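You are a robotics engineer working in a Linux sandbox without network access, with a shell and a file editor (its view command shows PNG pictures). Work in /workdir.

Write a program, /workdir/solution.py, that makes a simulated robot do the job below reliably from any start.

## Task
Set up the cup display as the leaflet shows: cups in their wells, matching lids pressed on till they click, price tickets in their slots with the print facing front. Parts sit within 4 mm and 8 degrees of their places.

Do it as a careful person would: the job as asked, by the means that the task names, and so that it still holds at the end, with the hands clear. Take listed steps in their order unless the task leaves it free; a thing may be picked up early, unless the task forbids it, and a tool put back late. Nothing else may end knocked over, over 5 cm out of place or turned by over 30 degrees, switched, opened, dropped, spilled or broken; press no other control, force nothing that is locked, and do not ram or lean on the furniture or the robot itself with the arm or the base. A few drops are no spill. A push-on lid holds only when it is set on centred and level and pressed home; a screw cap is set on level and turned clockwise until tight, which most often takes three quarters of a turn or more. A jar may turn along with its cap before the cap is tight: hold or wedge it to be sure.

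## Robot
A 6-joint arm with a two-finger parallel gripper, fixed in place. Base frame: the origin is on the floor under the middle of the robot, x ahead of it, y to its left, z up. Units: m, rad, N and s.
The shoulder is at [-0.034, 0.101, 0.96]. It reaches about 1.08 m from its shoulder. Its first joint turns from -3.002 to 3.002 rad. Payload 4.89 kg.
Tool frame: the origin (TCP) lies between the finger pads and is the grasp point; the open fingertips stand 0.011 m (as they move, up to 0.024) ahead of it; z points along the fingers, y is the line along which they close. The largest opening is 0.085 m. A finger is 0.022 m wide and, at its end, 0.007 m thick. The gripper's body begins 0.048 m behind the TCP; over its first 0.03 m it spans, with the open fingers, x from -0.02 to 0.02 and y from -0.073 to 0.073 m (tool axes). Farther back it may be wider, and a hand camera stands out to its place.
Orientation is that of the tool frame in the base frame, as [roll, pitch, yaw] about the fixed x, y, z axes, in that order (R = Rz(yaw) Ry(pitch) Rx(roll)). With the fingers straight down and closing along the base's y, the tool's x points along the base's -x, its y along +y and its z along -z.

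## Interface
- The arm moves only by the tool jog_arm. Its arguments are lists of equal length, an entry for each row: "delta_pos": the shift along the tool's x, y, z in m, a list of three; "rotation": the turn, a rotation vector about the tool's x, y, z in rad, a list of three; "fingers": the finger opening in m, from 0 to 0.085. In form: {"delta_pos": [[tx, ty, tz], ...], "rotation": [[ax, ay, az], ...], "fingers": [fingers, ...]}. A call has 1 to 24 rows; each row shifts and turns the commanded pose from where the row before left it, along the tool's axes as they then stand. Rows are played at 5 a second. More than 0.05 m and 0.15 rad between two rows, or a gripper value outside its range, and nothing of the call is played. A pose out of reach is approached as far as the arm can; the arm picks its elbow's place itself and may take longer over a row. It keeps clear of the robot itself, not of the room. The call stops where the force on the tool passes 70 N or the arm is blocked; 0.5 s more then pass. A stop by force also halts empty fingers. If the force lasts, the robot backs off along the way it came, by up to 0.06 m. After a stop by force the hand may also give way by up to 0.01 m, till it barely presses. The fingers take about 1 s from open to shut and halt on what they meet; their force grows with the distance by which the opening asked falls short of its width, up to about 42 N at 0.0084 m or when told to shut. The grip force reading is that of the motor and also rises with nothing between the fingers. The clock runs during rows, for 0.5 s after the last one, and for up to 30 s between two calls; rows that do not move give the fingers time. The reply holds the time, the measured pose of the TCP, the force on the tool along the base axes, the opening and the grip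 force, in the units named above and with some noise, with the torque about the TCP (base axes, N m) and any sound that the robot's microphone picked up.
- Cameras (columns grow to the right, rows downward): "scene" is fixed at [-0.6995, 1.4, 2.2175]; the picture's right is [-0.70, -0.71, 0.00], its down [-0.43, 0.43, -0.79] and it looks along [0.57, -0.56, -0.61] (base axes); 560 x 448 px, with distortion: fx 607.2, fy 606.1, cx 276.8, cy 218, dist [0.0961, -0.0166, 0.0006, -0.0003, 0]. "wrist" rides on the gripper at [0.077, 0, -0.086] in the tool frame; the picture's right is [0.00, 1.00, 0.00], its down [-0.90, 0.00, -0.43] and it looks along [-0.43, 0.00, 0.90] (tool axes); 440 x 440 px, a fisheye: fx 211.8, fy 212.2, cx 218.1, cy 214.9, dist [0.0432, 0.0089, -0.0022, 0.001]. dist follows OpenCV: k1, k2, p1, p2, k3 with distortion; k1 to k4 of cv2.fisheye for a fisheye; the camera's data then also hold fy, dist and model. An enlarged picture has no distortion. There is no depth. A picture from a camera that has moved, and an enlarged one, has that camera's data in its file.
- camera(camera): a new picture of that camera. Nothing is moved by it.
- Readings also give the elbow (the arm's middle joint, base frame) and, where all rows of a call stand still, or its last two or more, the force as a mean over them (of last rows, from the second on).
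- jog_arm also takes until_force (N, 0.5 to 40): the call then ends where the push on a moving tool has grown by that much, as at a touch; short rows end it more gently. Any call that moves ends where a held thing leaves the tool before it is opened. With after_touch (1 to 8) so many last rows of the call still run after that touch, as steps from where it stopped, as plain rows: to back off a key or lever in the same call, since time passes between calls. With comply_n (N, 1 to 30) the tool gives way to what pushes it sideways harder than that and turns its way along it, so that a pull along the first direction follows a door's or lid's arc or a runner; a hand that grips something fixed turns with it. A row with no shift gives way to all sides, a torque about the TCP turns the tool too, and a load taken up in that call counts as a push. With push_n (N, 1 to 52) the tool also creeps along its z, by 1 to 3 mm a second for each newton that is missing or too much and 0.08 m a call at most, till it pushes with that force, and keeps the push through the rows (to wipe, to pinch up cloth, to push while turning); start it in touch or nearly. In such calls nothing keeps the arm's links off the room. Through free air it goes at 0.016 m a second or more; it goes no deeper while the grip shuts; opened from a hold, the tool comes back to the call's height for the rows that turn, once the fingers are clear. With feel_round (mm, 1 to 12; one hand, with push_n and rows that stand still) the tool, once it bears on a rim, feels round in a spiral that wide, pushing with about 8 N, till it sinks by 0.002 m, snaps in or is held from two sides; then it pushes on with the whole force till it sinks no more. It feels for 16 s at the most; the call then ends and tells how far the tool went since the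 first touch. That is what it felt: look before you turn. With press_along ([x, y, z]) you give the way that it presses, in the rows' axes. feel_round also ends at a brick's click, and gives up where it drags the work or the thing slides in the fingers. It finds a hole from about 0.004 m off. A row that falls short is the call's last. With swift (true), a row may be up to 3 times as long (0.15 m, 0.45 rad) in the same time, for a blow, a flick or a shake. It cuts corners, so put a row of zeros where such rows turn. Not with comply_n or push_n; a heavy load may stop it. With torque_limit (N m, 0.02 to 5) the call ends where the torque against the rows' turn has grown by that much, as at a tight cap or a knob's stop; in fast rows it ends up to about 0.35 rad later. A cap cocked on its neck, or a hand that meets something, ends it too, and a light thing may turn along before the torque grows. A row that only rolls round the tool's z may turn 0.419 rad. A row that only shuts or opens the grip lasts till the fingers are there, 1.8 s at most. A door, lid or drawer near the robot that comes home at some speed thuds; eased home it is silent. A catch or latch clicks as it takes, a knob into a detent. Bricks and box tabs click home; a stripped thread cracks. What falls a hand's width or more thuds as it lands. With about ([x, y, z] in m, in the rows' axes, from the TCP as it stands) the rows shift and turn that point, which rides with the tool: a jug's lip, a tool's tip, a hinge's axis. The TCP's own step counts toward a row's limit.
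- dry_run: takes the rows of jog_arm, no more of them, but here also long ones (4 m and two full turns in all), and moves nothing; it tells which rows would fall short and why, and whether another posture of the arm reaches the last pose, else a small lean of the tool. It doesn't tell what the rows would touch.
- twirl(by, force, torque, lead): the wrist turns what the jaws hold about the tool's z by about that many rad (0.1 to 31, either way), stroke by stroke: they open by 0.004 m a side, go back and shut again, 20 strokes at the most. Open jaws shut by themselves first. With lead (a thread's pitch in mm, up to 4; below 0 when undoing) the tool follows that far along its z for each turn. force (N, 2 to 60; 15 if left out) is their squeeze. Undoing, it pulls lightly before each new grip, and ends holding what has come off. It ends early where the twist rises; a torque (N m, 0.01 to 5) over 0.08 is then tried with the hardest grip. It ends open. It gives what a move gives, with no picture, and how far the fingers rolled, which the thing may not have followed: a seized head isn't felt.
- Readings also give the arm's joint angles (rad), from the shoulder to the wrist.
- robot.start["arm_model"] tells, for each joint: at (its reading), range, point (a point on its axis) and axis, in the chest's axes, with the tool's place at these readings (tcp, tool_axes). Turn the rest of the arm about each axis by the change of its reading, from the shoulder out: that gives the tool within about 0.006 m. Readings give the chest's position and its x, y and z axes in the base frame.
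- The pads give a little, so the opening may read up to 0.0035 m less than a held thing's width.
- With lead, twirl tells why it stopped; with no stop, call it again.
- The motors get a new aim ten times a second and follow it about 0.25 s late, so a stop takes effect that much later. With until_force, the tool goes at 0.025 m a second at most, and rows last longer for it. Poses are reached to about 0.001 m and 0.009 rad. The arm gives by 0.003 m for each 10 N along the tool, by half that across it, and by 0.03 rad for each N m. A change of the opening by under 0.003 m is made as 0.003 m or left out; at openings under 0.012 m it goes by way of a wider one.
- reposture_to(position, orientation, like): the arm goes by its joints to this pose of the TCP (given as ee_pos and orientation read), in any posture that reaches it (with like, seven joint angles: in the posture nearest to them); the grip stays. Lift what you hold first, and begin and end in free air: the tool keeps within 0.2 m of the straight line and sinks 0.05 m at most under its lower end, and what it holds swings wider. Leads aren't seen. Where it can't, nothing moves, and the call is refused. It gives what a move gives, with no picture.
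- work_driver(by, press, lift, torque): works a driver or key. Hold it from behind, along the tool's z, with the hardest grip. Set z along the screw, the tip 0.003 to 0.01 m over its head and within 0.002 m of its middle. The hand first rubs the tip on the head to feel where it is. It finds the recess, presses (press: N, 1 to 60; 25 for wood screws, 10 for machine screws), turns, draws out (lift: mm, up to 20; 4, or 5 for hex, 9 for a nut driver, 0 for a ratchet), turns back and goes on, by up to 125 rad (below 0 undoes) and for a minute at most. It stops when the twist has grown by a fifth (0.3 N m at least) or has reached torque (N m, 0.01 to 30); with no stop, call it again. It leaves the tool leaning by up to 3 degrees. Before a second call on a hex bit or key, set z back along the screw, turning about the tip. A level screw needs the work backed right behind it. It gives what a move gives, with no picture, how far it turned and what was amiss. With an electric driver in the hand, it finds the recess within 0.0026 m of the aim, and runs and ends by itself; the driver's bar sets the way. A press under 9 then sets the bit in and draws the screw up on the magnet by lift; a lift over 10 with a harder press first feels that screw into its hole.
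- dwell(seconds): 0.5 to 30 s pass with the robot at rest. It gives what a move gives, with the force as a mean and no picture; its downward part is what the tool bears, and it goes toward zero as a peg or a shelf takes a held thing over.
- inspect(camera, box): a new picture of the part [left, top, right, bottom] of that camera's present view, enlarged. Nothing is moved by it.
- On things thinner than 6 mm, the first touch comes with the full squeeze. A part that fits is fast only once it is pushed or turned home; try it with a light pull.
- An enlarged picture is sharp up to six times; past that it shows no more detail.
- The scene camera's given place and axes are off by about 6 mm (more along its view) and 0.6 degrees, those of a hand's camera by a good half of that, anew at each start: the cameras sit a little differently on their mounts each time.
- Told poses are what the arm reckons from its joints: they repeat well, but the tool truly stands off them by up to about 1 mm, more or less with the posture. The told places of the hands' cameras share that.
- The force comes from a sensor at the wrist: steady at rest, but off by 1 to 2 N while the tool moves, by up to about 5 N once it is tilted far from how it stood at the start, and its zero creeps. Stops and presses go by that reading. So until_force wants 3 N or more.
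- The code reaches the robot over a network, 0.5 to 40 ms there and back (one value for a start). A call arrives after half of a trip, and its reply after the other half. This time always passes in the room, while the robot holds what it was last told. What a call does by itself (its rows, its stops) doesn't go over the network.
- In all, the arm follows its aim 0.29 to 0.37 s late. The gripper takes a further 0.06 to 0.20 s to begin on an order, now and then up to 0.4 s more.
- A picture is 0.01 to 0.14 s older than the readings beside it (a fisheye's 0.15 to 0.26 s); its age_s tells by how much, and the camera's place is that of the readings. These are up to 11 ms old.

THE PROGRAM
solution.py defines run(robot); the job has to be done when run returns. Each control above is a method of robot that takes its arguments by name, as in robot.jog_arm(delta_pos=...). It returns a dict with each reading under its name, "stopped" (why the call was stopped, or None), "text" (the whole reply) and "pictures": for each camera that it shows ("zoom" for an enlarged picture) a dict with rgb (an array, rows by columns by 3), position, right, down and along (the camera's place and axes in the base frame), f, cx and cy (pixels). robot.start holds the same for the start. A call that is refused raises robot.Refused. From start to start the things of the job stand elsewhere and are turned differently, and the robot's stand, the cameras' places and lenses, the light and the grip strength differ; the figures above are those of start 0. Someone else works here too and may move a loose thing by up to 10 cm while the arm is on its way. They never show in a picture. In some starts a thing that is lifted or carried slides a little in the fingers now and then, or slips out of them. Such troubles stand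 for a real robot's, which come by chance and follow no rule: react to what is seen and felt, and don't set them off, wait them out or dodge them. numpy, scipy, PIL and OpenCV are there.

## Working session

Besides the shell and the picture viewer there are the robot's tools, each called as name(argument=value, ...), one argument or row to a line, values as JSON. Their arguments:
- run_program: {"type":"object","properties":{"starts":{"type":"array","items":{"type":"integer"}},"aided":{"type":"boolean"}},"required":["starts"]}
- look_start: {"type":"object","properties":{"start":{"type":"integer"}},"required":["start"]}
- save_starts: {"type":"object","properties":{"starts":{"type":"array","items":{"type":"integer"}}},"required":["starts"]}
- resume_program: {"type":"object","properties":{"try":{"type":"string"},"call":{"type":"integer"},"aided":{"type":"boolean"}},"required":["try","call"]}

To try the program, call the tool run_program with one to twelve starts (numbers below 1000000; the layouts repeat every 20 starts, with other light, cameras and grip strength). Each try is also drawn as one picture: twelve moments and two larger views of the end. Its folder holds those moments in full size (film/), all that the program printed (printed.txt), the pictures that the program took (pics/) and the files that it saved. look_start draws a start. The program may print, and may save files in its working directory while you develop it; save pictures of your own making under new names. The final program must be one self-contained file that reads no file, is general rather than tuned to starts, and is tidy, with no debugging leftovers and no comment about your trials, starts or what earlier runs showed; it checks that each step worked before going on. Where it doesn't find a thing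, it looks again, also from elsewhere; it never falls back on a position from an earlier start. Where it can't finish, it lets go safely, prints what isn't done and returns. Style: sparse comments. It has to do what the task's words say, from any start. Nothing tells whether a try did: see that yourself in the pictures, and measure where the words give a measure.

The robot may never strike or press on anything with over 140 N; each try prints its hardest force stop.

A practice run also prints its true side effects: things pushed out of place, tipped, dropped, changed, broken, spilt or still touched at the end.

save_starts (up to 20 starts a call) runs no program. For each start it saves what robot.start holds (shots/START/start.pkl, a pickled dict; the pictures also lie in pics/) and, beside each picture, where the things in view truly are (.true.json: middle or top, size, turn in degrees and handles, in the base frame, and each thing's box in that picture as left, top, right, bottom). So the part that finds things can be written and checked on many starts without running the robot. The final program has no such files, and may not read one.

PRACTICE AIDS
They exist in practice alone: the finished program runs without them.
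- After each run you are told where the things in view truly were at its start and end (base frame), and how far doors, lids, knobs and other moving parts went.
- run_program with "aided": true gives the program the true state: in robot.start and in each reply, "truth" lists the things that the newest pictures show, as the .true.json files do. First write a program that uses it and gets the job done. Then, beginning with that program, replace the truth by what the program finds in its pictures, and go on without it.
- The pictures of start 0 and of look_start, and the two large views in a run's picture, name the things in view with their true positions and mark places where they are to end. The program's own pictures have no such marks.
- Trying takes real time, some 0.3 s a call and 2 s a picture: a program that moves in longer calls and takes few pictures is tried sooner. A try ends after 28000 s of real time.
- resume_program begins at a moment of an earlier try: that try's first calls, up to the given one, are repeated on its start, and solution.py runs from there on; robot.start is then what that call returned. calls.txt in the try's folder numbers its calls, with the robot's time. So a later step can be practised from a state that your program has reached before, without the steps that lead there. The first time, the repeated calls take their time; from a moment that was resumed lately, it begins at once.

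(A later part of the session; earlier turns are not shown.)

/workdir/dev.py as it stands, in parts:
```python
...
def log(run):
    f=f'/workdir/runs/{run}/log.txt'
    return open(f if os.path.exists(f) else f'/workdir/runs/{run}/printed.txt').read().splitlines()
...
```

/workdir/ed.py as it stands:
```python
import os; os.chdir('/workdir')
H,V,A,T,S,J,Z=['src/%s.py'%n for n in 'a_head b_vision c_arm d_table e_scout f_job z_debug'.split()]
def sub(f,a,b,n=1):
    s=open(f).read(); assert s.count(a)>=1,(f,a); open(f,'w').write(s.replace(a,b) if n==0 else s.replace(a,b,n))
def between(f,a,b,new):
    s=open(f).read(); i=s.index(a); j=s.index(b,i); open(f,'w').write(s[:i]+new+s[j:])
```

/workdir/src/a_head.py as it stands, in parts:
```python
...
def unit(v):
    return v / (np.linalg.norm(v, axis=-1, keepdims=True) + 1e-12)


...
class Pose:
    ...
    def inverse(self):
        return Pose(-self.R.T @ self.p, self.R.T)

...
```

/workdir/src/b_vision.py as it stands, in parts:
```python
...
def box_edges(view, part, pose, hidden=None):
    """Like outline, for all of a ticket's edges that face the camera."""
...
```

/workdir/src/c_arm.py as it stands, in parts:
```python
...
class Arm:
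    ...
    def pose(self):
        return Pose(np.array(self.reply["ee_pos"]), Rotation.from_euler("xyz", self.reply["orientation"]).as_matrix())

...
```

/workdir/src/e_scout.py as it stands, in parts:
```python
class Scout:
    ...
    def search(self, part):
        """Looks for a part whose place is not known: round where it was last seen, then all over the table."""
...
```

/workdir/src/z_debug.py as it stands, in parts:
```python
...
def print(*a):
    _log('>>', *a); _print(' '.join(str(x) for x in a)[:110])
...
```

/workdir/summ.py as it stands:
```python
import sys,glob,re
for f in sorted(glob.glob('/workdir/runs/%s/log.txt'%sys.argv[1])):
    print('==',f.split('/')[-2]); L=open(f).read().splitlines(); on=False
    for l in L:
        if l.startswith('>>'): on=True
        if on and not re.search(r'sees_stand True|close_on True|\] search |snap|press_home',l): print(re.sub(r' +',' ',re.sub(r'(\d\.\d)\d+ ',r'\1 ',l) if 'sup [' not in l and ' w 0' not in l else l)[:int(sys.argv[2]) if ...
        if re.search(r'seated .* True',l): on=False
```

```bash
cd /workdir && sed -n 150,200p src/b_vision.py; python3 summ.py '015_*' 190
```

```text
    normals = unit(view.project(pose(local + 1e-4 * directions)) - at)[:, ::-1] * [1, -1]
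    seen = view.inside(at, 4) & (world[:, 2] > part.floor)
    seen &= view.sample(view.hand_mask if hidden is None else hidden, at) == 0
    return local[seen], at[seen], normals[seen]


def mouth(view, part, pose, hidden=None):
    """The near inner edge of a cup's rim, bright against the dark inside; normals point out of the opening."""
    local = ring(part.radius - RIM_WIDTH, part.height / 2 - 0.3 * RIM_TUBE)
    eye = unit(pose.inverse(view.camera.p))
    local = local[(unit(local[:, :2]) @ unit(eye[:2]) > 0.45) & (eye[2] > 0.5)]
    at = view.project(pose(local))
    along = unit(view.project(pose(local + 1e-3 * np.cross(UP, local))) - at)
    normals = along[:, ::-1] * [1, -1]
    normals *= np.sign(((at - view.project(pose(UP * part.height / 2))) * normals).sum(1, keepdims=True))
    seen = view.inside(at, 4) & (view.sample(view.hand_mask if hidden is None else hidden, at) == 0)
    return local[seen], at[seen], normals[seen]


@dataclass
class Fit:
    pose: Pose
    support: float
    shown: float


def features(view, part, pose, hidden, by_colour):
    """The part's edge points in view, each set with the image in which its edge is a rise, if there is one."""
    if by_colour:
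        return [(outline(view, part, pose, hidden), 50 * (view.labels != part.index))]
    if part.kind == "ticket":
        return [(box_edges(view, part, pose, hidden), None)]
    found = [(outline(view, part, pose, hidden), None)]
    if part.kind == "cup":
        found.append((mouth(view, part, pose, hidden), view.rgb[..., np.argmax(colour_of(part))]))
    return found


def fit_outline(part, pose, views, spread, axes=np.eye(3), hidden=None, reaches=(6, 4, 2.5, 2, 2), by_colour=False):
    """Lays a part's outline on the edges in the views. Spread: how far it may shift and turn about the axes."""
    prior = pose
    hidden = hidden or [view.hand_mask for view in views]
    basis = np.kron(np.eye(2), axes.T) / np.array(spread)[:, None]
    support = shown = 0.0
    for reach in reaches:
        rows, offsets, total = [], [], 0
        for view, mask in zip(views, hidden):
            for (local, at, normals), rising in features(view, part, pose, mask, by_colour and reach > 3):
                if not len(at):
                    continue
                offset, strength = view.edges(at, normals, reach, rising)
== 015_start17
>> purple ticket: INJECTED drop at -0.44
 [227 356s] locate purple ticket at [666.68 169.74 748.25] True sup [0.84, 0.68] [667.27 180.37 753.15] [-0. 0. -1.2]
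 [229 359s] confirm purple ticket True sup [1.0] [667.44 180.53 752.99] [ 0. 0.1 -0.2]
 [232 365s] pick purple ticket w 0.0020 f 37 yaw -90 lean 0 final True in_hand [ 0.5 0. 30.31] [-127.3 -127.3 0. ]
 [234 369s] weigh_grip True w 0.0020 sup [] change [-0.22 0.4 0. ] [ 0. -0. 0.]
 [237 374s] sink short -0.7 off [-0.2 0.27] F [-1.1, -1.1, 0.9]
 [242 384s] seated purple ticket True sup 1.0 [ 0.3 0.2 -1.12] [-0. -0.1 0.1]
>> blue ticket: INJECTED drop at -0.48
 [258 411s] locate blue ticket at [679.05 38.73 748.25] True sup [0.79, 0.68] [667.67 50.46 753.23] [-0. 0. -0.7]
 [260 414s] confirm blue ticket True sup [1.0] [667.34 50.37 753.06] [0. 0. 0.]
 [263 419s] pick blue ticket w 0.0020 f 37 yaw -90 lean -0 final True in_hand [-0.02 0. 30.24] [-127.3 -127.3 0. ]
 [265 422s] weigh_grip True w 0.0020 sup [] change [-0.07 0.4 0. ] [0. 0. 0.]
 [268 426s] sink short 8.5 off [-0.1 0.1 ] F [-1.2, 0.4, 0.1]
 [271 428s] weigh_grip True w 0.0020 sup [] change [ 0. -0.2 0. ] [-0. 0. 0.]
 [275 434s] sink short -0.6 off [ 0.2 -0.59] F [0.0, -0.4, 0.7]
 [280 444s] seated blue ticket True sup 0.9 [ 0.6 -0.0 -1.23] [-0. 0.2 0.1]
>> green ticket: INJECTED drop at 0.46
 [311 500s] locate green ticket at [707.42 179.1 748.25] True sup [0.47, 0.38, 0.67, 0.61, 0.61, 0.61, 0.56, 0.55, -0.67, -0.61, -0.66, -0.61, -0.56] [717.55 179.21 734.25] [ 0.5 90. -0.5]
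 [313 504s] confirm green ticket True sup [0.86] [717.64 179.33 733.9 ] [ 0.3 90. -0.3]
 [318 514s] pick green ticket w 0.0440 f 16 yaw -0 lean -0 final False in_hand [-9.9 -0. 20.37] [ -0. -90. -0.]
 [320 519s] weigh_grip True w 0.0440 sup [0.98, 0.53] change [0.5 0.46 0.31] [-0. 0.4 -0. ]
 [324 527s] set_down [ 665.7 -192.3 734.25] [ 69.3 69.3 -69.3]
 [331 538s] locate green ticket at [ 656.68 -191.57 748.25] True sup [0.29, 0.32, 0.66, 0.68, 0.67, 0.39, 0.65, 0.66, -0.68, -0.67, -0.73, -0.68, -0.73] [ 666.31 -191.98 734.25] [ 70. 68.8 -
 [333 544s] confirm green ticket True sup [0.99] [ 666.03 -192.64 732.33] [ 67.7 71.8 -71.9]
 [339 555s] close_on False w 0.0545 rise 69
 [346 568s] locate green ticket at [ 666.03 -192.64 732.33] True sup [0.29, 0.35, 0.7, 0.69, 0.7, 0.69, 0.69, 0.4, -0.69, -0.72, -0.64, -0.74, -0.73, -0.39] [ 665.99 -192.07 734.25] [ 70.4 6
 [348 574s] confirm green ticket True sup [1.0] [ 665.51 -192.43 732.26] [ 69.6 69.1 -69.6]
 [353 584s] pick green ticket w 0.0440 f 20 yaw -91 lean -43 final True in_hand [-4.27 -0. 28.04] [ 0. -133. 0.]
 [356 591s] weigh_grip True w 0.0440 sup [0.89, 0.86] change [-0.82 0.2 -0.2 ] [ 0.4 -0. -0.1]
 [360 596s] sink short 7.3 off [ 0.0 -0.19] F [-2.2, -0.6, 0.0]
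 [363 599s] weigh_grip True w 0.0440 sup [0.88, 0.95] change [0.01 0.17 0.57] [-0.1 -0.2 0. ]
 [366 604s] sink short -1.0 off [ 0.2 -0.41] F [-1.9, 0.1, 0.9]
 [370 608s] seated green ticket True sup 0.9 [ 0.2 -0.2 -1.01] [-0.1 -0.2 0.2]
>> red ticket: INJECTED drop at 0.18
 [386 636s] locate red ticket at [696.68 27.99 748.25] True sup [0.38, 0.35, 0.59, 0.59, 0.6, 0.6, 0.61, 0.7, -0.61, -0.61, -0.61, -0.6, -0.61, -0.65] [707.53 24.41 729.36] [-57.2 76.6 91.5]
 [388 641s] confirm red ticket True sup [0.49] [706.91 23.68 727.5 ] [-53.3 79.7 92.3]
 [390 644s] close_on False w 0.0460 rise 45
 [395 652s] locate red ticket at [707.53 24.41 729.36] True sup [0.35, 0.36, 0.56, 0.56, 0.57, 0.56, 0.68, 0.62, -0.56, -0.56, -0.53, -0.56, -0.66, -0.62] [707.51 27.97 729.51] [ 56.4 76.2 -
 [397 656s] confirm red ticket True sup [0.42] [706.7 28.21 729.5 ] [ 52.7 79.2 -92.2]
 [399 659s] close_on False w 0.0460 rise 45
 [404 667s] locate red ticket at [707.51 27.97 729.51] True sup [0.36, 0.36, 0.6, 0.61, 0.62, 0.59, 0.65, 0.58, -0.59, -0.6, -0.61, -0.58, -0.65, -0.62] [707.45 24.15 729.85] [-57.3 76.3 91.
 [406 672s] confirm red ticket True sup [0.45] [707.12 23.82 731.71] [-55.8 76.9 90.3]
 [408 675s] close_on False w 0.0460 rise 45
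 [413 682s] locate red ticket at [707.45 24.15 729.85] True sup [0.32, 0.36, 0.58, 0.55, 0.55, 0.59, 0.66, 0.62, -0.58, -0.54, -0.54, -0.57, -0.64, -0.62] [706.69 27.74 729.24] [-60.8 90.1 7
 [415 687s] confirm red ticket False sup [0.38] [707.34 27.88 731.1 ] [-59.3 92.3 78.1]
 [422 696s] locate red ticket at [695. 26.24 748.25] True sup [0.36, 0.41, 0.63, 0.63, 0.59, 0.57, 0.57, 0.57, -0.63, -0.63, -0.58, -0.58, -0.55, -0.56] [706.37 26.03 734.25] [-0.1 90. 0.1]
 [424 701s] confirm red ticket True sup [0.86] [706.01 25.97 732.67] [-0.3 90. 0.3]
 [429 710s] pick red ticket w 0.0440 f 16 yaw 0 lean -0 final False in_hand [ 0.15 0. 21.43] [ 0. -90. -0.]
 [431 714s] weigh_grip True w 0.0440 sup [0.86, 0.58] change [ 0.92 0.78 -0.51] [0. 0.1 0. ]
 [435 721s] set_down [ 665.7 -192.3 734.25] [ 35.2 84.9 -35.2]
 [442 732s] locate red ticket at [ 657.88 -191.48 748.25] True sup [0.35, 0.45, 0.95, 0.96, 0.96, 0.96, 0.96, 0.46, -0.94, -0.94, -0.94, -0.95, -0.95, -0.46] [ 665.27 -191.98 734.25] [ 35.6 
 [444 736s] confirm red ticket True sup [0.98] [ 665.5 -192.35 732.14] [ 35.3 84.9 -35.3]
 [449 746s] pick red ticket w 0.0440 f 22 yaw -45 lean -43 final True in_hand [-3.75 0. 28.77] [ -0. -133. -0.]
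 [452 752s] weigh_grip True w 0.0440 sup [0.77, 0.97] change [-1.16 0.4 0.2 ] [ 0.8 2.4 -0. ]
 [455 757s] sink short 0.1 off [0.3 0.17] F [-2.0, -0.7, 0.9]
 [460 764s] seated red ticket True sup 0.9 [ 0.5 0.1 -1.4 ] [-0.2 0.2 0.3]
>> yellow ticket: INJECTED drop at 0.26
 [476 792s] locate yellow ticket at [677.6 149.47 748.25] True sup [0.17, 0.27, 0.65, 0.65, 0.66, 0.65, 0.65, 0.56, -0.65, -0.66, -0.66, -0.65, -0.65, -0.5] [679.8 150. 744.46] [ -0.3 -90. -
 [478 797s] confirm yellow ticket True sup [0.79] [679.31 149.59 744.62] [ -0.2 -90. -0.2]
 [483 806s] pick yellow ticket w 0.0440 f 19 yaw -0 lean 43 final False in_hand [10. -0. 19.89] [ 0. 133. 0.]
 [486 814s] weigh_grip True w 0.0440 sup [0.99, 1.0] change [ 1.13 0.35 -0.05] [-0.1 0.2 -0. ]
 [490 821s] set_down [671.2 357.7 751.09] [ 9. 9. -89.7]
 [496 832s] locate yellow ticket at [662.8 342.6 748.25] True sup [0.32, 0.36, 0.65, 0.63, 0.64, 0.63, 0.38, 0.59, -0.64, -0.63, -0.64, -0.63, -0.35, -0.55] [672.13 341.88 734.25] [ 69.5 69.
 [498 838s] confirm yellow ticket True sup [1.0] [671.34 340.94 734.01] [ 69.2 69.3 -69.2]
 [503 848s] pick yellow ticket w 0.0440 f 20 yaw -90 lean -43 final True in_hand [-2.83 0. 27.01] [ 0. -133. -0.]
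 [506 856s] weigh_grip True w 0.0440 sup [0.89, 0.97] change [-1.76 0.47 1.66] [-0.5 0.4 0. ]
 [510 862s] sink short -1.2 off [0.3 0.19] F [-2.5, -0.7, 0.1]
 [514 867s] seated yellow ticket True sup 1.0 [ 0.0 0.0 -1.73] [ 0. -0.2 -0.4]
>> The display is set up.
cpu 36.3 s
== 015_start2
>> purple ticket: INJECTED drop at -0.15
 [218 354s] confirm purple ticket True sup [1.0] [617.49 279.7 753.61] [ 0. 0. -0.5]
 [221 360s] pick purple ticket w 0.0020 f 26 yaw -91 lean -0 final True in_hand [-0.1 0. 30.19] [-127.3 -127.3 0. ]
 [223 364s] weigh_grip True w 0.0020 sup [] change [-0.16 0.6 0. ] [-0. 0. 0.]
 [226 369s] sink short -0.6 off [ 0.4 -0.09] F [0.1, -0.4, 1.5]
 [231 378s] seated purple ticket True sup 1.0 [ 0.1 0.2 -1.09] [ 0.1 -0.3 -0.1]
>> blue ticket: INJECTED drop at -0.49
 [248 406s] locate blue ticket at [628.39 149.91 748.75] True sup [0.88, 0.85] [617.05 148.23 753.64] [-0. -0. -0.5]
 [250 410s] confirm blue ticket True sup [0.89] [617.5 148.3 753.52] [ 0. -0.1 -0. ]
 [253 415s] pick blue ticket w 0.0020 f 26 yaw -90 lean -0 final True in_hand [ 0.14 0. 30.28] [-127.3 -127.3 0. ]
 [255 418s] weigh_grip True w 0.0020 sup [] change [ 0.16 0.7 -0. ] [-0. 0. -0.]
 [258 423s] sink short -0.5 off [ 0.2 -0.58] F [-0.4, -0.3, 0.9]
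 [263 434s] seated blue ticket True sup 0.9 [ 0.1 -0.2 -1.38] [ 0. -0.1 0. ]
>> green ticket: INJECTED drop at -0.35
 [294 490s] confirm green ticket True sup [0.85] [617.59 345.01 753.53] [ 0.1 1. -0.5]
 [297 496s] pick green ticket w 0.0020 f 26 yaw -91 lean -0 final True in_hand [-0.36 0. 29.67] [-127.3 -127.3 0.1]
 [299 499s] weigh_grip True w 0.0020 sup [] change [ 0. 0.6 -0. ] [ 0. -0. -0.]
 [304 506s] sink short -0.2 off [ 0.1 -0.45] F [0.0, -0.2, 1.4]
 [308 515s] seated green ticket True sup 1.0 [ 0.0 -0.6 -1.23] [ 0. -0.3 -0.1]
>> red ticket: INJECTED drop at 0.64
 [322 542s] confirm red ticket True sup [0.8] [671.69 211.42 753.75] [-0. 0.3 0.4]
 [325 548s] pick red ticket w 0.0020 f 27 yaw -90 lean 0 final True in_hand [-0.49 0. 30.35] [127.3 127.3 0. ]
 [327 551s] weigh_grip True w 0.0020 sup [] change [0.08 0.6 0. ] [-0. -0. -0.]
 [330 555s] sink short 1.6 off [0.2 0.11] F [-0.6, -0.5, 1.0]
 [334 563s] seated red ticket True sup 1.0 [ 0.0 -0.3 -1.3 ] [ 0. -0.2 -0. ]
>> yellow ticket: INJECTED drop at -0.04
 [351 592s] locate yellow ticket at [623.35 213.21 748.75] True sup [0.52, 0.49, 0.85, 0.85, 0.85, 0.85, 0.68, 0.85, -0.86, -0.86, -0.86, -0.86, -0.67, -0.86] [619.43 215.62 753.27] [-0. 6.9
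 [353 596s] confirm yellow ticket True sup [0.89] [619.61 215.12 753.24] [-0. 7.9 0. ]
 [357 603s] pick yellow ticket w 0.0020 f 27 yaw -90 lean -0 final True in_hand [ 0.75 0. 30.09] [127.3 127.3 0. ]
 [359 606s] weigh_grip True w 0.0020 sup [] change [-0.08 0.5 -0. ] [-0. -0. 0.]
 [363 612s] sink short -0.8 off [0.3 0.2 ] F [-0.1, 0.2, 1.4]
 [367 619s] seated yellow ticket True sup 0.9 [ 0.4 0.1 -1.38] [-0. 0.1 -0.1]
>> The display is set up.
cpu 12.8 s
== 015_start3
>> blue ticket: INJECTED drop at -0.01
 [267 411s] locate blue ticket at [627.13 -48.93 747.3 ] True sup [0.97, 0.76] [616.47 -51.02 752.18] [-0. -0. -0.4]
 [269 414s] confirm blue ticket True sup [1.0] [616.65 -50.99 752.28] [-0. 0.2 0. ]
 [272 419s] pick blue ticket w 0.0020 f 15 yaw -90 lean -0 final True in_hand [-0.2 -0. 30.32] [127.3 127.3 0. ]
 [274 422s] weigh_grip True w 0.0020 sup [] change [-0.18 0.2 -0. ] [ 0. -0. -0.]
 [279 428s] sink short -0.4 off [0.2 0.2 ] F [0.8, 0.2, 0.0]
 [284 438s] seated blue ticket True sup 1.0 [ 0.3 0.5 -1.13] [ 0. -0.2 0.1]
>> orange ticket: INJECTED drop at -0.06
 [299 465s] confirm orange ticket True sup [0.98] [ 616.66 -179.95 752.17] [ 0. 0.1 -0. ]
 [302 470s] pick orange ticket w 0.0020 f 15 yaw -90 lean 0 final True in_hand [-0.43 -0. 29.73] [-127.3 -127.3 0. ]
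 [304 474s] weigh_grip True w 0.0020 sup [] change [ 0.18 -0.2 -0. ] [-0. 0. -0.]
 [307 478s] sink short -0.6 off [-0.0 0.04] F [0.3, 0.2, 0.8]
 [312 488s] seated orange ticket True sup 0.9 [ 0.5 -0.2 -0.93] [-0. -0. -0.]
>> green ticket: INJECTED drop at 0.18
 [328 515s] locate green ticket at [642.67 121.97 747.3 ] True sup [0.21, 0.23, 0.58, 0.55, 0.53, 0.43, 0.56, 0.55, -0.55, -0.56, -0.54, -0.41, -0.54, -0.53] [651.03 123.02 731.4 ] [ 2.5 -80
 [330 520s] confirm green ticket True sup [0.48] [651.39 122.65 733.28] [ 3. -80.1 -0. ]
 [336 532s] close_on False w 0.0536 rise 74
 [342 541s] locate green ticket at [651.03 123.02 731.4 ] True sup [0.12, 0.19, 0.52, 0.56, 0.45, 0.57, 0.47, 0.54, -0.52, -0.55, -0.44, -0.55, -0.44, -0.51] [651.06 128.35 730.09] [ 3.7 -83
 [344 546s] confirm green ticket False sup [0.32] [652.49 126.36 732.11] [ 5.7 -83.6 -4.1]
 [350 554s] locate green ticket at [641.54 127.01 747.3 ] True sup [0.21, 0.23, 0.5, 0.53, 0.53, 0.49, 0.54, 0.59, -0.5, -0.57, -0.58, -0.46, -0.56, -0.62] [653.36 128.7 728.07] [ 69.5 -51.4
 [352 559s] confirm green ticket True sup [0.48] [651.65 129.01 728.07] [ 70.4 -50.5 53.7]
 [354 563s] close_on False w 0.0463 rise 45
 [360 572s] locate green ticket at [653.36 128.7 728.07] False sup [0.23, 0.24, 0.53, 0.55, 0.49, 0.41, 0.5, 0.5, -0.5, -0.5, -0.46, -0.43, -0.43, -0.48] None
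 [366 581s] locate green ticket at [641.12 126.94 747.3 ] True sup [0.2, 0.2, 0.56, 0.56, 0.46, 0.55, 0.56, 0.44, -0.55, -0.56, -0.45, -0.51, -0.56, -0.44] [650.63 126.16 732.55] [ -3.1 -79.
 [368 586s] confirm green ticket True sup [0.61] [656.91 126.99 730.62] [ 1.4 -79.6 0.3]
 [370 589s] confirm green ticket True sup [0.58] [656.66 127.06 730.56] [ 1.7 -79.6 0.6]
 [375 598s] pick green ticket w 0.0435 f 6 yaw 1 lean 34 final False in_hand [11.3 0. 23.23] [ 0. 134.7 -0. ]
 [378 606s] weigh_grip True w 0.0435 sup [0.31, 0.53] change [0.04 0.59 0.16] [ 0.4 -4.2 0. ]
 [382 614s] set_down [619.5 257.3 750.14] [ 9. 9. -89.7]
 [390 628s] locate green ticket at [607.3 241.14 747.3 ] True sup [0.35, 0.35, 0.76, 0.75, 0.75, 0.42, 0.75, 0.53, -0.78, -0.78, -0.78, -0.79, -0.5] [616.05 240.49 733.3 ] [ 71.4 67.9 -71.4]
 [392 634s] confirm green ticket True sup [0.92] [615.61 240.31 731.44] [ 69.4 70.8 -73.5]
 [398 644s] close_on False w 0.0545 rise 69
 [405 658s] locate green ticket at [615.61 240.31 731.44] True sup [0.27, 0.3, 0.78, 0.77, 0.77, 0.74, 0.49, 0.44, -0.8, -0.78, -0.79, -0.78, -0.48] [614.64 240.94 733.3 ] [ 72.4 67.2 -72.4]
 [407 663s] confirm green ticket True sup [0.94] [614.09 240.77 731.38] [ 70. 70.3 -74.1]
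 [413 674s] close_on False w 0.0545 rise 69
 [420 687s] locate green ticket at [614.09 240.77 731.38] True sup [0.29, 0.33, 0.83, 0.82, 0.83, 0.53, 0.81, 0.46, -0.85, -0.86, -0.85, -0.5, -0.86] [612.81 241.54 733.3 ] [ 72.7 67. -72.7]
 [422 692s] confirm green ticket True sup [0.94] [612.44 240.98 731.39] [ 70.7 70. -74.7]
 [428 703s] close_on False w 0.0545 rise 69
 [435 716s] locate green ticket at [612.44 240.98 731.39] True sup [0.29, 0.27, 0.8, 0.79, 0.79, 0.42, 0.8, 0.38, -0.84, -0.8, -0.8, -0.42, -0.81] [610.9 242.08 733.3 ] [ 73.3 66.6 -73.3]
 [437 722s] confirm green ticket True sup [0.92] [611.09 241.91 731.37] [ 71.2 69.6 -75.2]
 [443 733s] close_on False w 0.0545 rise 69
 [450 746s] locate green ticket at [611.09 241.91 731.37] True sup [0.32, 0.33, 0.83, 0.84, 0.84, 0.84, 0.41, 0.42, -0.84, -0.84, -0.83, -0.85, -0.39] [610.14 242.3 733.3 ] [ 73.7 66.3 -73.7
 [452 752s] confirm green ticket True sup [0.94] [609.9 242.08 731.43] [ 71.6 69.4 -75.6]
 [458 762s] close_on False w 0.0545 rise 69
 [465 775s] locate green ticket at [609.9 242.08 731.43] True sup [0.33, 0.36, 0.83, 0.83, 0.83, 0.4, 0.41, 0.49, -0.81, -0.82, -0.81, -0.42] [608.22 242.95 733.3 ] [ 74.4 65.8 -74.4]
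 [467 781s] confirm green ticket True sup [0.94] [607.95 242.7 731.41] [ 72.3 68.9 -76.3]
 [473 791s] close_on False w 0.0545 rise 69
 [480 804s] locate green ticket at [607.95 242.7 731.41] True sup [0.32, 0.29, 0.73, 0.73, 0.73, 0.47, 0.4, 0.49, -0.75, -0.74, -0.75, -0.4] [607.07 243.25 733.3 ] [ 74.4 65.8 -74.4]
 [482 810s] confirm green ticket True sup [0.94] [607.11 242.98 731.38] [ 72.7 68.7 -76.6]
 [488 820s] close_on False w 0.0545 rise 69
 [495 833s] locate green ticket at [607.11 242.98 731.38] True sup [0.27, 0.33, 0.86, 0.86, 0.87, 0.87, 0.49, 0.43, -0.86, -0.86, -0.86, -0.86, -0.41] [605.76 243.79 733.3 ] [ 75.2 65.2 -75.
>> green ticket: it could not be taken
 [497 838s] confirm red ticket True sup [0.82] [ 616.75 -115.35 752.35] [-0. 0.1 0. ]
 [500 843s] pick red ticket w 0.0020 f 15 yaw -90 lean 0 final True in_hand [-0.59 0. 30.15] [127.3 127.3 0. ]
 [502 846s] weigh_grip True w 0.0020 sup [] change [0.09 0.1 0. ] [ 0. -0. -0.]
 [505 851s] sink short -0.4 off [0.2 0.01] F [1.3, 0.6, 0.4]
 [509 858s] seated red ticket True sup 0.9 [ 0.2 0.0 -1.35] [ 0.1 -0.2 -0.2]
>> yellow ticket: INJECTED drop at 0.37
 [525 884s] locate yellow ticket at [656.05 78.64 747.3 ] True sup [0.42, 0.39, 0.65, 0.65, 0.65, 0.66, 0.58, 0.64, -0.65, -0.65, -0.65, -0.65, -0.59, -0.64] [665.09 77.7 733.3 ] [ 0.3 90. -
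 [527 889s] confirm yellow ticket True sup [0.95] [665.26 77.88 731.69] [ 0.2 90. -0.2]
 [532 897s] pick yellow ticket w 0.0435 f 6 yaw -0 lean -0 final False in_hand [-10.65 0. 22.06] [ 0. -90. -0.]
 [534 902s] weigh_grip True w 0.0435 sup [0.98, 0.71] change [ 0.15 0.07 -0.26] [-0. -0.2 0. ]
 [538 910s] set_down [619.4 340.1 733.3 ] [ 69.3 69.3 -69.3]
 [545 921s] locate yellow ticket at [610.2 341.87 747.3 ] True sup [0.32, 0.3, 0.61, 0.62, 0.62, 0.62, 0.38, 0.44, -0.67, -0.56, -0.66, -0.59, -0.4] [619.76 341.61 733.3 ] [ 69.5 69.1 -69.5]
 [547 927s] confirm yellow ticket True sup [1.0] [619.16 341.19 733.01] [ 69.2 69.3 -69.2]
 [552 936s] pick yellow ticket w 0.0440 f 7 yaw -90 lean -43 final True in_hand [-3.66 0. 26.91] [ 0. -133. 0.]
 [555 944s] weigh_grip True w 0.0440 sup [1.0, 1.0] change [-0.93 0.63 0.52] [-0.1 -0.2 0. ]
 [558 949s] sink short -1.1 off [ 0.4 -0.31] F [0.8, 1.5, 0.1]
 [562 954s] seated yellow ticket True sup 1.0 [ 0.4 -0.2 -1.4 ] [ 0. -0. -0.1]
>> green ticket: it could not be taken
 [662 1146s] confirm green ticket True sup [0.9] [595.44 247.72 733.24] [ 80.1 59.7 -76.4]
 [667 1155s] pick green ticket w 0.0440 f 9 yaw -102 lean -43 final True in_hand [-0.84 0. 27.05] [ -0. -133. 0.]
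 [670 1162s] weigh_grip True w 0.0440 sup [0.64, 0.6] change [-0.64 0.94 -0.09] [-0.1 -0. 0. ]
 [673 1166s] sink short 8.1 off [ 0.2 -0.33] F [0.6, 1.1, -0.2]
 [676 1168s] weigh_grip True w 0.0440 sup [0.66, 0.61] change [ 0.03 -0.01 0.18] [-0. -0. 0.]
 [679 1172s] sink short 7.6 off [ 0.3 -0.09] F [1.1, 0.5, -0.7]
 [682 1175s] weigh_grip True w 0.0440 sup [0.53, 0.73] change [ 0.12 0.3 -0.57] [-0.5 -5. -0. ]
 [685 1178s] sink short 9.4 off [-0.7 0.07] F [0.9, 0.8, -0.3]
 [688 1181s] weigh_grip True w 0.0440 sup [0.92, 0.8] change [-0.65 -1.01 -0.15] [ 0.2 0. -0. ]
 [691 1184s] sink short 8.9 off [-0.3 0.06] F [0.6, 1.1, -0.1]
 [694 1187s] weigh_grip True w 0.0440 sup [0.91, 1.0] change [-0.2 0.1 0.39] [ 1. 3.6 -0. ]
 [697 1191s] sink short 7.2 off [0.1 0.37] F [1.3, 1.0, -0.4]
 [700 1193s] weigh_grip True w 0.0440 sup [0.92, 0.81] change [-0.35 0.13 0.31] [-0.1 -0.1 0. ]
 [703 1197s] sink short 7.4 off [ 0.5 -0.73] F [0.9, 0.7, -0.2]
 [706 1200s] weigh_grip True w 0.0440 sup [1.0, 0.62] change [-0.32 0.01 0.07] [-0.1 -0. 0. ]
 [709 1204s] sink short 7.3 off [0.7 0.85] F [1.0, 0.7, -0.4]
 [712 1206s] weigh_grip True w 0.0440 sup [0.97, 0.97] change [-0.25 0.11 0.03] [-0. -0. 0.]
 [715 1210s] sink short 9.1 off [-0.9 -1.48] F [1.0, 1.1, -1.1]
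 [718 1212s] weigh_grip True w 0.0440 sup [0.94, 1.0] change [ 0.01 -0.53 -0.04] [ 0.2 -0. -0. ]
>> green ticket: the hand has no room to put it in
 [721 1217s] weigh_grip True w 0.0440 sup [0.97, 1.0] change [ 0.16 0.33 -0.18] [ 0.1 0.1 -0. ]
 [725 1224s] set_down [616.4 145.4 752.19] [-0. -0. -0.3]
 [731 1231s] locate green ticket at [617.44 146.65 747.3 ] True sup [0.95, 0.84] [617.17 146.54 752.17] [-0. -0. -0.4]
 [733 1235s] confirm green ticket True sup [0.89] [617.07 146.85 752.03] [ 0. 0.1 -0.1]
 [736 1240s] pick green ticket w 0.0020 f 15 yaw -90 lean 0 final True in_hand [ 0.15 -0. 29.37] [-127.3 -127.3 0. ]
 [738 1244s] weigh_grip True w 0.0020 sup [] change [ 0.18 0.3 -0. ] [ 0. -0. 0.]
 [743 1250s] sink short -0.6 off [0.3 0.52] F [0.7, 0.7, 1.0]
 [748 1260s] seated green ticket True sup 0.9 [ 0.2 -0. -1.01] [ 0. -0.1 0. ]
>> The display is set up.
cpu 59.3 s
== 015_start5
>> purple ticket: INJECTED drop at 0.54
 [220 343s] locate purple ticket at [505.81 38.81 749.34] True sup [0.42, 0.38, 0.63, 0.65, 0.65, 0.63, 0.5, 0.49, -0.66, -0.65, -0.67, -0.65, -0.5] [513.38 39.61 735.34] [-0.3 90. 0.3]
 [222 348s] confirm purple ticket True sup [0.89] [513.23 39.83 734.87] [-0.6 90. 0.6]
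 [227 356s] pick purple ticket w 0.0439 f 10 yaw 1 lean -0 final False in_hand [ 0.17 0. 19.23] [ -0. -90. 0.]
 ! 228 357.8 [0.5073, 0.0236, 0.8075] stopped in row 4: the held thing left the tool; the commande None
>> purple ticket: the way was cut short: stopped in row 4: the held thing left the tool; the commanded pose is now the measured one
 [236 368s] locate purple ticket at [504.49 46.25 749.34] True sup [0.39, 0.42, 0.66, 0.66, 0.66, 0.56, 0.66, 0.6, -0.66, -0.66, -0.66, -0.66, -0.58] [513.57 46.76 735.34] [-0.5 90. 0.5]
 [238 372s] confirm purple ticket True sup [0.88] [513.55 46.81 734.91] [-0.9 90. 0.9]
 [243 382s] pick purple ticket w 0.0439 f 10 yaw 1 lean -0 final False in_hand [ 0.05 -0. 19.49] [ 0. -90. -0.]
 [245 385s] weigh_grip True w 0.0439 sup [0.9, 0.52] change [0.09 0.61 0.33] [ 0.1 0.1 -0. ]
 [249 393s] set_down [ 449.0 -146.1 735.34] [ 35.2 84.9 -35.2]
 [256 403s] locate purple ticket at [ 441.17 -146.48 749.34] True sup [0.17, 0.41, 0.9, 0.88, 0.87, 0.74, 0.82, 0.44, -0.96, -0.96, -0.96, -0.74, -0.92, -0.44] [ 448.45 -146.44 735.34] [ 35.
 [258 407s] confirm purple ticket True sup [0.96] [ 449.18 -147.24 733.29] [ 35.1 85. -35.1]
 [263 416s] pick purple ticket w 0.0439 f 12 yaw -45 lean -43 final True in_hand [-2.56 -0. 28.25] [ 0. -133. 0.]
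 [265 422s] weigh_grip True w 0.0439 sup [0.95, 0.61] change [-0.55 0.69 0.45] [-0.1 -0.2 0. ]
 [268 427s] sink short -0.9 off [0.2 0.17] F [2.1, -0.1, 3.6]
 [272 432s] seated purple ticket True sup 1.0 [ 0.2 0.0 -1.26] [-0. -0.3 -0.3]
>> green ticket: the way was cut short: stopped in row 4: the held thing left the tool; the commanded pose is now the measured one
 [323 518s] confirm green ticket True sup [0.94] [467.37 295.72 754.13] [ 0. -0. -0.1]
 [326 524s] pick green ticket w 0.0022 f 29 yaw -90 lean -0 final True in_hand [ 0.08 0. 29.47] [-127.3 -127.3 0.1]
 ! 327 525.4 [0.4667, 0.2955, 0.8564] stopped in row 4: the held thing left the tool; the commande None
>> green ticket: the way was cut short: stopped in row 4: the held thing left the tool; the commanded pose is now the measured one
 [335 539s] locate green ticket at [466.21 295.19 749.34] True sup [0.71, 0.63] [466.71 295.34 754.28] [-0. 0. -0.7]
 [337 542s] confirm green ticket True sup [0.92] [467.56 295.56 754.08] [0. 0. 0.5]
 [340 547s] pick green ticket w 0.0022 f 29 yaw -90 lean -0 final True in_hand [ 0.16 0. 30.12] [-127.3 -127.3 0.1]
 [342 551s] weigh_grip True w 0.0022 sup [] change [ 0.42 0.4 -0. ] [-0. 0. 0.]
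 [345 556s] sink short -0.8 off [0.5 0.62] F [0.0, -0.8, -0.7]
 [349 564s] seated green ticket True sup 1.0 [-0.9 0.4 -1.68] [-0. -1.4 0. ]
>> red ticket: the way was cut short: stopped in row 5: the held thing left the tool; the commanded pose is now the measured one
 [361 587s] confirm red ticket True sup [0.91] [467.11 33.5 754.21] [ 0. 0.1 -0. ]
 [364 592s] pick red ticket w 0.0022 f 30 yaw -90 lean 0 final True in_hand [-0.04 -0. 30.49] [-127.3 -127.3 0. ]
 [366 595s] weigh_grip True w 0.0022 sup [] change [ 0.25 0.4 -0. ] [ 0. -0. 0.]
 [369 600s] sink short -0.4 off [0.2 0.16] F [-0.5, -0.2, 0.7]
 [373 608s] seated red ticket True sup 1.0 [ 0.9 -0.1 -1.69] [-0. 0.6 -0.1]
>> yellow ticket: INJECTED drop at 0.71
 [389 635s] locate yellow ticket at [500.18 263.85 749.34] True sup [0.12, 0.13, 0.58, 0.62, 0.54, 0.59, 0.59, 0.55, -0.59, -0.62, -0.58, -0.6, -0.59, -0.49] [507.42 262.72 735.34] [ -0.2 -9
>> yellow ticket: the hand has no room to take it
>> yellow ticket: the hand has no room to take it
>> yellow ticket: the hand has no room to take it
>> yellow ticket: the hand has no room to take it
>> yellow ticket: the hand has no room to take it
>> yellow ticket: the hand has no room to take it
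>> yellow ticket: the hand has no room to take it
 [391 646s] seated yellow lid True sup 0.9 [-0.0 0.5 -0.8 ] [-0.1 -1. -0. ]
>> Not done: yellow ticket
cpu 25.4 s
```

```bash
cd /workdir && cat t15.py t17.py t19.py t12.py; python3 - <<'E'
import re,glob,numpy as np
for kind in ('cup','lid'):
    out=[]
    for f in sorted(glob.glob('runs/01[345]_*/log.txt')):
        k=None
        for l in open(f):
            m=re.search(r'\] pick \w+ (\w+)',l)
            if m: k=m.group(1)
            m=re.search(r'weigh_grip .* change \[(.*?)\] \[(.*?)\]',l)
            if m and k==kind: out.append(np.r_[np.array(m.group(1).split(),float),np.array(m.group(2).split(),float)])
    out=np.array(out); print(kind,len(out),abs(out).max(0),out.std(0).round(2))
E
```

```text
from dev import *
import time
for run in runs('01[23]_*'):
    if run.endswith('17'): continue
    R=load(run); cal=calib(run,R); job=fake_job(R,cal); sc=job.scout; tb=job.table
    ins=[i for i,r in enumerate(R) if r[0]=='inspect']
    views=[view_at(R,i,cal) for i in ins[5:10]]
    t=time.time()
    for p in tb.parts: sc.recognise(p,views)
    for v in views: sc.note_clutter(v)
    print(run,'%.1fs'%(time.time()-t),[p.name for p in tb.parts if p.pose is None],[ (tb.stand.inverse(p.pose.p)[0]*1e3).round(1).item() for p in tb.tickets if p.pose],[ round(np.degrees(p.pose.yaw),1).item() for p in tb.tickets if p.pose], [((tb.stand.inverse(b.pose.p)[:2]*1e3).round().tolist(), round(b.radius*1e3)) for b in tb.clutter])
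    # replay confirms
    out=[]
    for l in log(run):
        m=re.search(r'\[(\d+) \d+s\] confirm (\w+) (\w+) (\w+)',l)
        if m:
            p=[q for q in tb.parts if q.name==m.group(2)+' '+m.group(3)][0]
            if p.pose is None: continue
            v=view_at(R,int(m.group(1)),cal); sc.zoom=lambda *a: v
            n=len(tb.clutter); ok=sc.confirm(p,False)
            if not ok or len(tb.clutter)>n: out.append((p.name,ok,[((tb.stand.inverse(b.pose.p)[:2]*1e3).round().tolist(), round(b.radius*1e3)) for b in tb.clutter[n:]]))
            if p.kind=='ticket': out.append('%.1f/%.1f'%(tb.stand.inverse(p.pose.p)[0]*1e3,np.degrees(p.pose.yaw)))
        m=re.search(r'\] pick (\w+) (\w+)',l)
        if m: [q for q in tb.parts if q.name==m.group(1)+' '+m.group(2)][0].pose=None
    print('    ',out)
from dev import *
# seated on recorded views; lids on bare cups must fail
for run in runs('01[234]_*'):
    if run=='013_start17': continue
    R=load(run); cal=calib(run,R); job=fake_job(R,cal); sc=job.scout; tb=job.table
    out=[];bare=[]
    for l in log(run):
        m=re.search(r'\[(\d+) \d+s\] seated (\w+) (\w+) (\w+)',l)
        if m:
            p=[q for q in tb.parts if q.name==m.group(2)+' '+m.group(3)][0]
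            v=view_at(R,int(m.group(1)),cal)
            ok=sc.seated(p,v); p.placed=True
            if not ok: out.append((m.group(1),p.name,m.group(4))); p.pose=tb.place_of(p)
            if p.kind=='cup':
                lid=tb.lids[p.index]; bare.append(sc.seated(lid,v)); lid.pose=None
    print(run,out,sum(bare))
from dev import *
from replay import state
job,R,cal=state('015_start5',389); tb=job.table; p=tb.tickets[0]
p.pose=pose_of('507.42 262.72 735.34','-0.2 -90 0.2'); p.floor=-np.inf
print(p.pose.R)
for final,goals in tb.stages(p):
    print(final,len(goals), tb.best_grasp(p,goals,None,0.002) if goals else None)
print(tb.free_spots(p))
bl=tb.blocks(p); bottom=p.pose(p.points)[:,2].min()
beside=[b for b in bl if b.top>bottom+0.002]
for g in tb.grasps(p,p.pose):
    r=tb.room(g.hand,g.wide,beside,bottom)
    if r>-0.002: print(g.width,np.degrees(heading_of(g.hand.R)[0]).round(),np.degrees(heading_of(g.hand.R)[1]).round(),g.hand.p*1e3,round(r*1e3,1))
print([(b.pose.p*1e3,b.radius) for b in tb.clutter])
from dev import *
run=sys.argv[1]; R=load(run); cal=calib(run,R)
ims=[]
for i in map(int,sys.argv[2:]):
    v=view_at(R,i,cal); ims+= [v.rgb.astype(np.uint8), painted(v)]
h=max(i.shape[0] for i in ims)
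ims=[cv2.resize(i,(448,448)) for i in ims]
rows=[np.hstack(ims[k:k+4]+[np.zeros((448,448,3),np.uint8)]*(4-len(ims[k:k+4]))) for k in range(0,len(ims),4)]
cv2.imwrite('tmp/v.png',np.vstack(rows)[...,::-1])
cup 111 [1.51 2.23 2.89 3.6  1.7  0.  ] [0.32 0.54 0.43 0.61 0.39 0.  ]
lid 111 [1.38 1.01 0.79 0.3  1.7  0.  ] [0.39 0.43 0.21 0.1  0.18 0.  ]
```

```bash
cd /workdir && python3 t19.py; python3 - <<'E'
from ed import *
sub(V,'''    if part.kind == "ticket":
        return [(box_edges(view, part, pose, hidden), None)]''','''    if part.kind == "ticket" and abs(unit(pose.inverse(view.camera.p))[0]) < 0.25:
        return [(box_edges(view, part, pose, hidden), None)]''')
E
python3 t17.py; python3 t15.py
```

```text
[[-0.  0. -1.]
 [ 0.  1. -0.]
 [ 1. -0. -0.]]
False 3 None
False 48 None
False 3 None
[array([ 0.47, -0.23,  0.73]), array([ 0.45, -0.15,  0.73]), array([ 0.55, -0.23,  0.73])]
0.044 -0.0 [-0.  0. -0.] [517.42 262.81 755.98] 6.8
0.044 0.0 [ -0. -26.   0.] [517.91 262.83 758.61] -1.2
0.044 -0.0 [-0.  6. -0.] [508.64 262.82 756.97] 15.7
0.044 -0.0 [-0. 11. -0.] [510.94 262.82 757.73] 16.2
0.044 -0.0 [-0. 17. -0.] [513.31 262.83 758.27] 12.5
0.044 -0.0 [-0. 26. -0.] [516.93 262.83 758.61] 6.9
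0.044 -0.0 [-0. 34. -0.] [520.56 262.83 758.41] 1.8
0.044 -0.0 [-0. 43. -0.] [524.12 262.82 757.67] -1.1
0.044 -0.0 [-0.  0. -0.] [507.42 262.81 755.98] 16.3
0.044 0.0 [-0. -6.  0.] [516.2  262.82 756.97] 6.1
0.044 0.0 [ -0. -11.   0.] [513.9  262.82 757.73] 6.6
0.044 0.0 [ -0. -17.   0.] [511.53 262.83 758.27] 3.2
0.044 -0.0 [-0.  6. -0.] [498.64 262.82 756.97] 5.7
0.044 -0.0 [-0. 11. -0.] [500.94 262.82 757.73] 6.2
0.044 -0.0 [-0. 17. -0.] [503.31 262.83 758.27] 6.9
0.044 -0.0 [-0. 26. -0.] [506.93 262.83 758.61] 8.3
0.044 -0.0 [-0. 34. -0.] [510.56 262.83 758.41] 10.2
0.044 -0.0 [-0. 43. -0.] [514.12 262.82 757.67] 6.5
0.044 -0.0 [-0.  0. -0.] [497.42 262.81 755.98] 6.3
0.044 0.0 [-0. -6.  0.] [506.2  262.82 756.97] 16.1
0.044 0.0 [ -0. -11.   0.] [503.9  262.82 757.73] 16.0
0.044 -0.0 [-0. 26. -0.] [496.93 262.83 758.61] -1.7
0.044 -0.0 [-0. 34. -0.] [500.56 262.83 758.41] 0.2
0.044 -0.0 [-0. 43. -0.] [504.12 262.82 757.67] 10.5
[(array([ 872.53, -183.46,  764.34]), 0.023459035523235798), (array([ 283.42, -276.54,  764.34]), 0.03664489145576954), (array([ 291.89, -263.05,  764.34]), 0.023352346934378147), (array([ 312.88, -291.99,  764.34]), 0.02639400641620159), (array([ 350.39, -309.61,  764.34]), 0.030344963625073433), (array([ 363.06, -338.11,  764.34]), 0.022885714277625084), (array([ 884.82, -172.38,  764.34]), 0.023184620395302773), (array([ 888.67, -149.4 ,  764.34]), 0.02048275302350521), (array([365.5 , 430.38, 764.34]), 0.04518803822994232), (array([368.77, 239.  , 764.34]), 0.020558521702885628), (array([377.36, -98.29, 764.34]), 0.02865306156873703), (array([ 714.55, -188.77,  764.34]), 0.03516171368956566)]
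012_start1 [] 0
012_start8 [] 0
012_start9 [] 0
013_start0 [] 0
013_start10 [] 0
013_start14 [] 0
013_start16 [] 0
013_start6 [] 0
013_start8 [] 0
013_start9 [] 0
014_start17 [] 0
014_start18 [] 0
014_start19 [] 0
014_start21 [] 0
014_start22 [] 0
014_start23 [] 0
014_start24 [] 0
014_start25 [] 0
012_start1 2.1s [] [-153.3, -153.5, -153.4, -154.3, -153.5, -153.2] [-0.2, 0.0, 0.3, -0.3, -0.2, 0.7] [([-239.0, -449.0], 25), ([-310.0, -223.0], 25), ([-283.0, -235.0], 30), ([-267.0, -248.0], 21), ([86.0, -324.0], 26), ([-249.0, 234.0], 44), ([243.0, -106.0], 20)]
     [('red lid', True, [([88.0, -311.0], 29)]), ('orange lid', True, [([87.0, -308.0], 38)]), '-154.0/0.1', '-154.1/0.0', '-154.1/-0.1', '-153.9/-0.0', ('red ticket', False, []), '-153.5/0.0', '-154.1/0.0', '-153.9/-0.0', '-154.0/-0.3']
012_start8 2.3s [] [-153.7, -153.6, -154.0, -153.7, -153.5, -153.6] [-0.1, 0.2, 0.4, -0.2, 0.1, 0.5] [([-242.0, -452.0], 20), ([-271.0, -249.0], 21), ([-252.0, -228.0], 26), ([-249.0, 237.0], 40)]
     [('orange lid', True, [([85.0, -292.0], 23)]), ('orange lid', True, [([84.0, -306.0], 34)]), ('orange lid', True, [([83.0, -306.0], 32), ([121.0, -243.0], 23)]), ('orange lid', True, [([86.0, -308.0], 33)]), ('red lid', True, [([82.0, -311.0], 30)]), '-154.0/0.0', '-153.9/0.0', '-154.0/0.1', '-154.1/-0.0', '-154.1/-0.1', '-154.1/0.1', ('red ticket', False, []), '-153.6/0.2', '-154.2/-0.1']
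012_start9 1.9s ['green ticket', 'blue ticket'] [-153.0, -153.5, -153.7, -153.2] [0.0, 0.1, 0.6, -0.1] []
     [('orange lid', True, [([84.0, -290.0], 21)]), ('red lid', True, [([79.0, -321.0], 20)]), ('red lid', True, [([81.0, -313.0], 27)]), ('purple ticket', False, []), '-153.2/-0.1', '-154.0/-0.0', '-153.9/0.0', '-154.0/0.0']
013_start0 1.5s [] [-153.7, -154.0, -154.0, -153.9, -153.9, -154.0] [0.7, 0.0, 0.1, 0.3, 0.3, -0.4] [([-241.0, -452.0], 26), ([87.0, -314.0], 37), ([-236.0, 476.0], 23)]
     [('orange lid', True, [([87.0, -306.0], 35)]), ('red lid', True, [([88.0, -311.0], 29)]), '-153.9/0.2', '-153.9/0.2', '-154.1/0.1', '-153.5/0.3', '-153.9/0.4', '-154.2/0.2', '-154.0/0.2']
013_start10 2.0s [] [-153.6, -153.5, -154.1, -153.4, -153.8, -154.1] [-0.3, -0.3, -0.1, 0.0, -0.0, 0.1] [([-239.0, -448.0], 26), ([88.0, -313.0], 37), ([114.0, -586.0], 34), ([-250.0, 190.0], 25)]
     [('orange lid', True, [([86.0, -304.0], 34)]), ('red lid', True, [([84.0, -310.0], 30)]), '-153.5/-0.0', '-153.5/0.1', '-153.4/0.1', '-154.0/0.1', '-153.6/-0.0', '-153.9/0.2', '-153.7/0.0', '-153.8/0.0', '-153.8/0.0', '-153.7/0.0', '-153.8/-0.0', '-153.6/0.1', '-153.8/0.0', '-153.8/0.0', '-153.8/-0.0', '-153.9/-0.0', '-153.8/0.0', '-153.8/0.0', '-153.6/0.0', '-153.7/-0.0', '-153.7/0.0', '-153.8/0.0', '-153.6/0.0', '-153.6/0.0', '-153.9/0.1', '-153.5/0.1', '-153.7/0.0', '-153.8/0.0', '-153.6/0.1', '-153.8/0.0', '-153.6/0.2', '-153.6/0.0', '-153.8/-0.0']
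013_start14 1.5s [] [-154.1, -154.0, -154.4, -154.1, -153.9, -154.5] [-0.3, -0.4, -0.2, -0.1, -0.7, 0.0] [([-239.0, -451.0], 26), ([87.0, -315.0], 38), ([238.0, -245.0], 22)]
     [('orange lid', True, [([87.0, -305.0], 35)]), ('red lid', True, [([86.0, -314.0], 28)]), ('yellow lid', True, [([-217.0, -440.0], 23)]), '-154.1/-0.1', '-154.0/-0.0', '-153.6/-0.0', '-154.0/-0.1', '-154.2/-0.1', '-154.0/-0.0', '-153.8/-0.0', '-153.9/-0.1', '-153.6/-0.1']
013_start16 1.7s [] [-154.1, -154.0, -154.1, -154.0, -154.0, -154.1] [0.6, -0.1, -0.2, 0.1, -0.1, 0.0] [([-236.0, -452.0], 20), ([88.0, -314.0], 38)]
     [('orange lid', True, [([86.0, -305.0], 34)]), ('orange lid', True, [([85.0, -307.0], 32)]), ('red lid', True, [([79.0, -310.0], 29)]), '-154.1/0.1', '-154.0/0.1', '-153.9/0.2', '-154.0/0.1', '-154.1/0.1', '-154.0/0.1', '-154.3/0.1', '-153.7/0.0', '-154.0/0.1', '-154.0/0.2', '-153.9/0.1']
013_start6 1.5s [] [-153.4, -153.8, -153.6, -153.8, -153.8, -153.4] [0.4, -0.1, -0.1, 0.1, 0.1, 0.2] [([88.0, -313.0], 37)]
     [('orange lid', True, [([87.0, -306.0], 35)]), ('red lid', True, [([81.0, -315.0], 26)]), '-153.8/-0.1', '-154.0/-0.0', '-153.7/-0.0', '-154.0/-0.0', '-153.7/0.1', '-153.8/0.1', '-153.7/0.0']
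013_start8 1.7s [] [-153.7, -153.6, -153.9, -153.8, -153.6, -153.9] [-0.1, 0.5, -0.0, 0.2, 0.3, 0.2] [([87.0, -314.0], 36), ([296.0, -313.0], 23)]
     [('orange lid', True, [([85.0, -306.0], 34)]), ('red lid', True, [([85.0, -314.0], 28)]), '-154.1/0.0', '-153.7/0.1', '-154.1/0.0', '-154.0/0.2', '-154.0/0.0', '-153.8/0.2', '-154.0/0.1', '-154.0/0.1', '-153.9/-0.0', '-154.2/-0.0', '-154.0/-0.0', '-153.9/0.1', '-154.0/-0.0', '-154.1/0.0', '-154.2/-0.1']
013_start9 1.3s [] [-153.8, -154.0, -153.8, -153.8, -153.8, -153.7] [-0.1, -0.1, -0.0, 0.1, 0.1, 0.2] [([88.0, -313.0], 37)]
     [('orange lid', True, [([87.0, -305.0], 34)]), ('red lid', True, [([82.0, -313.0], 27)]), '-154.1/-0.0', '-154.0/0.0', '-154.1/0.2', '-154.2/0.0', '-154.0/0.0', '-154.1/0.0']
```

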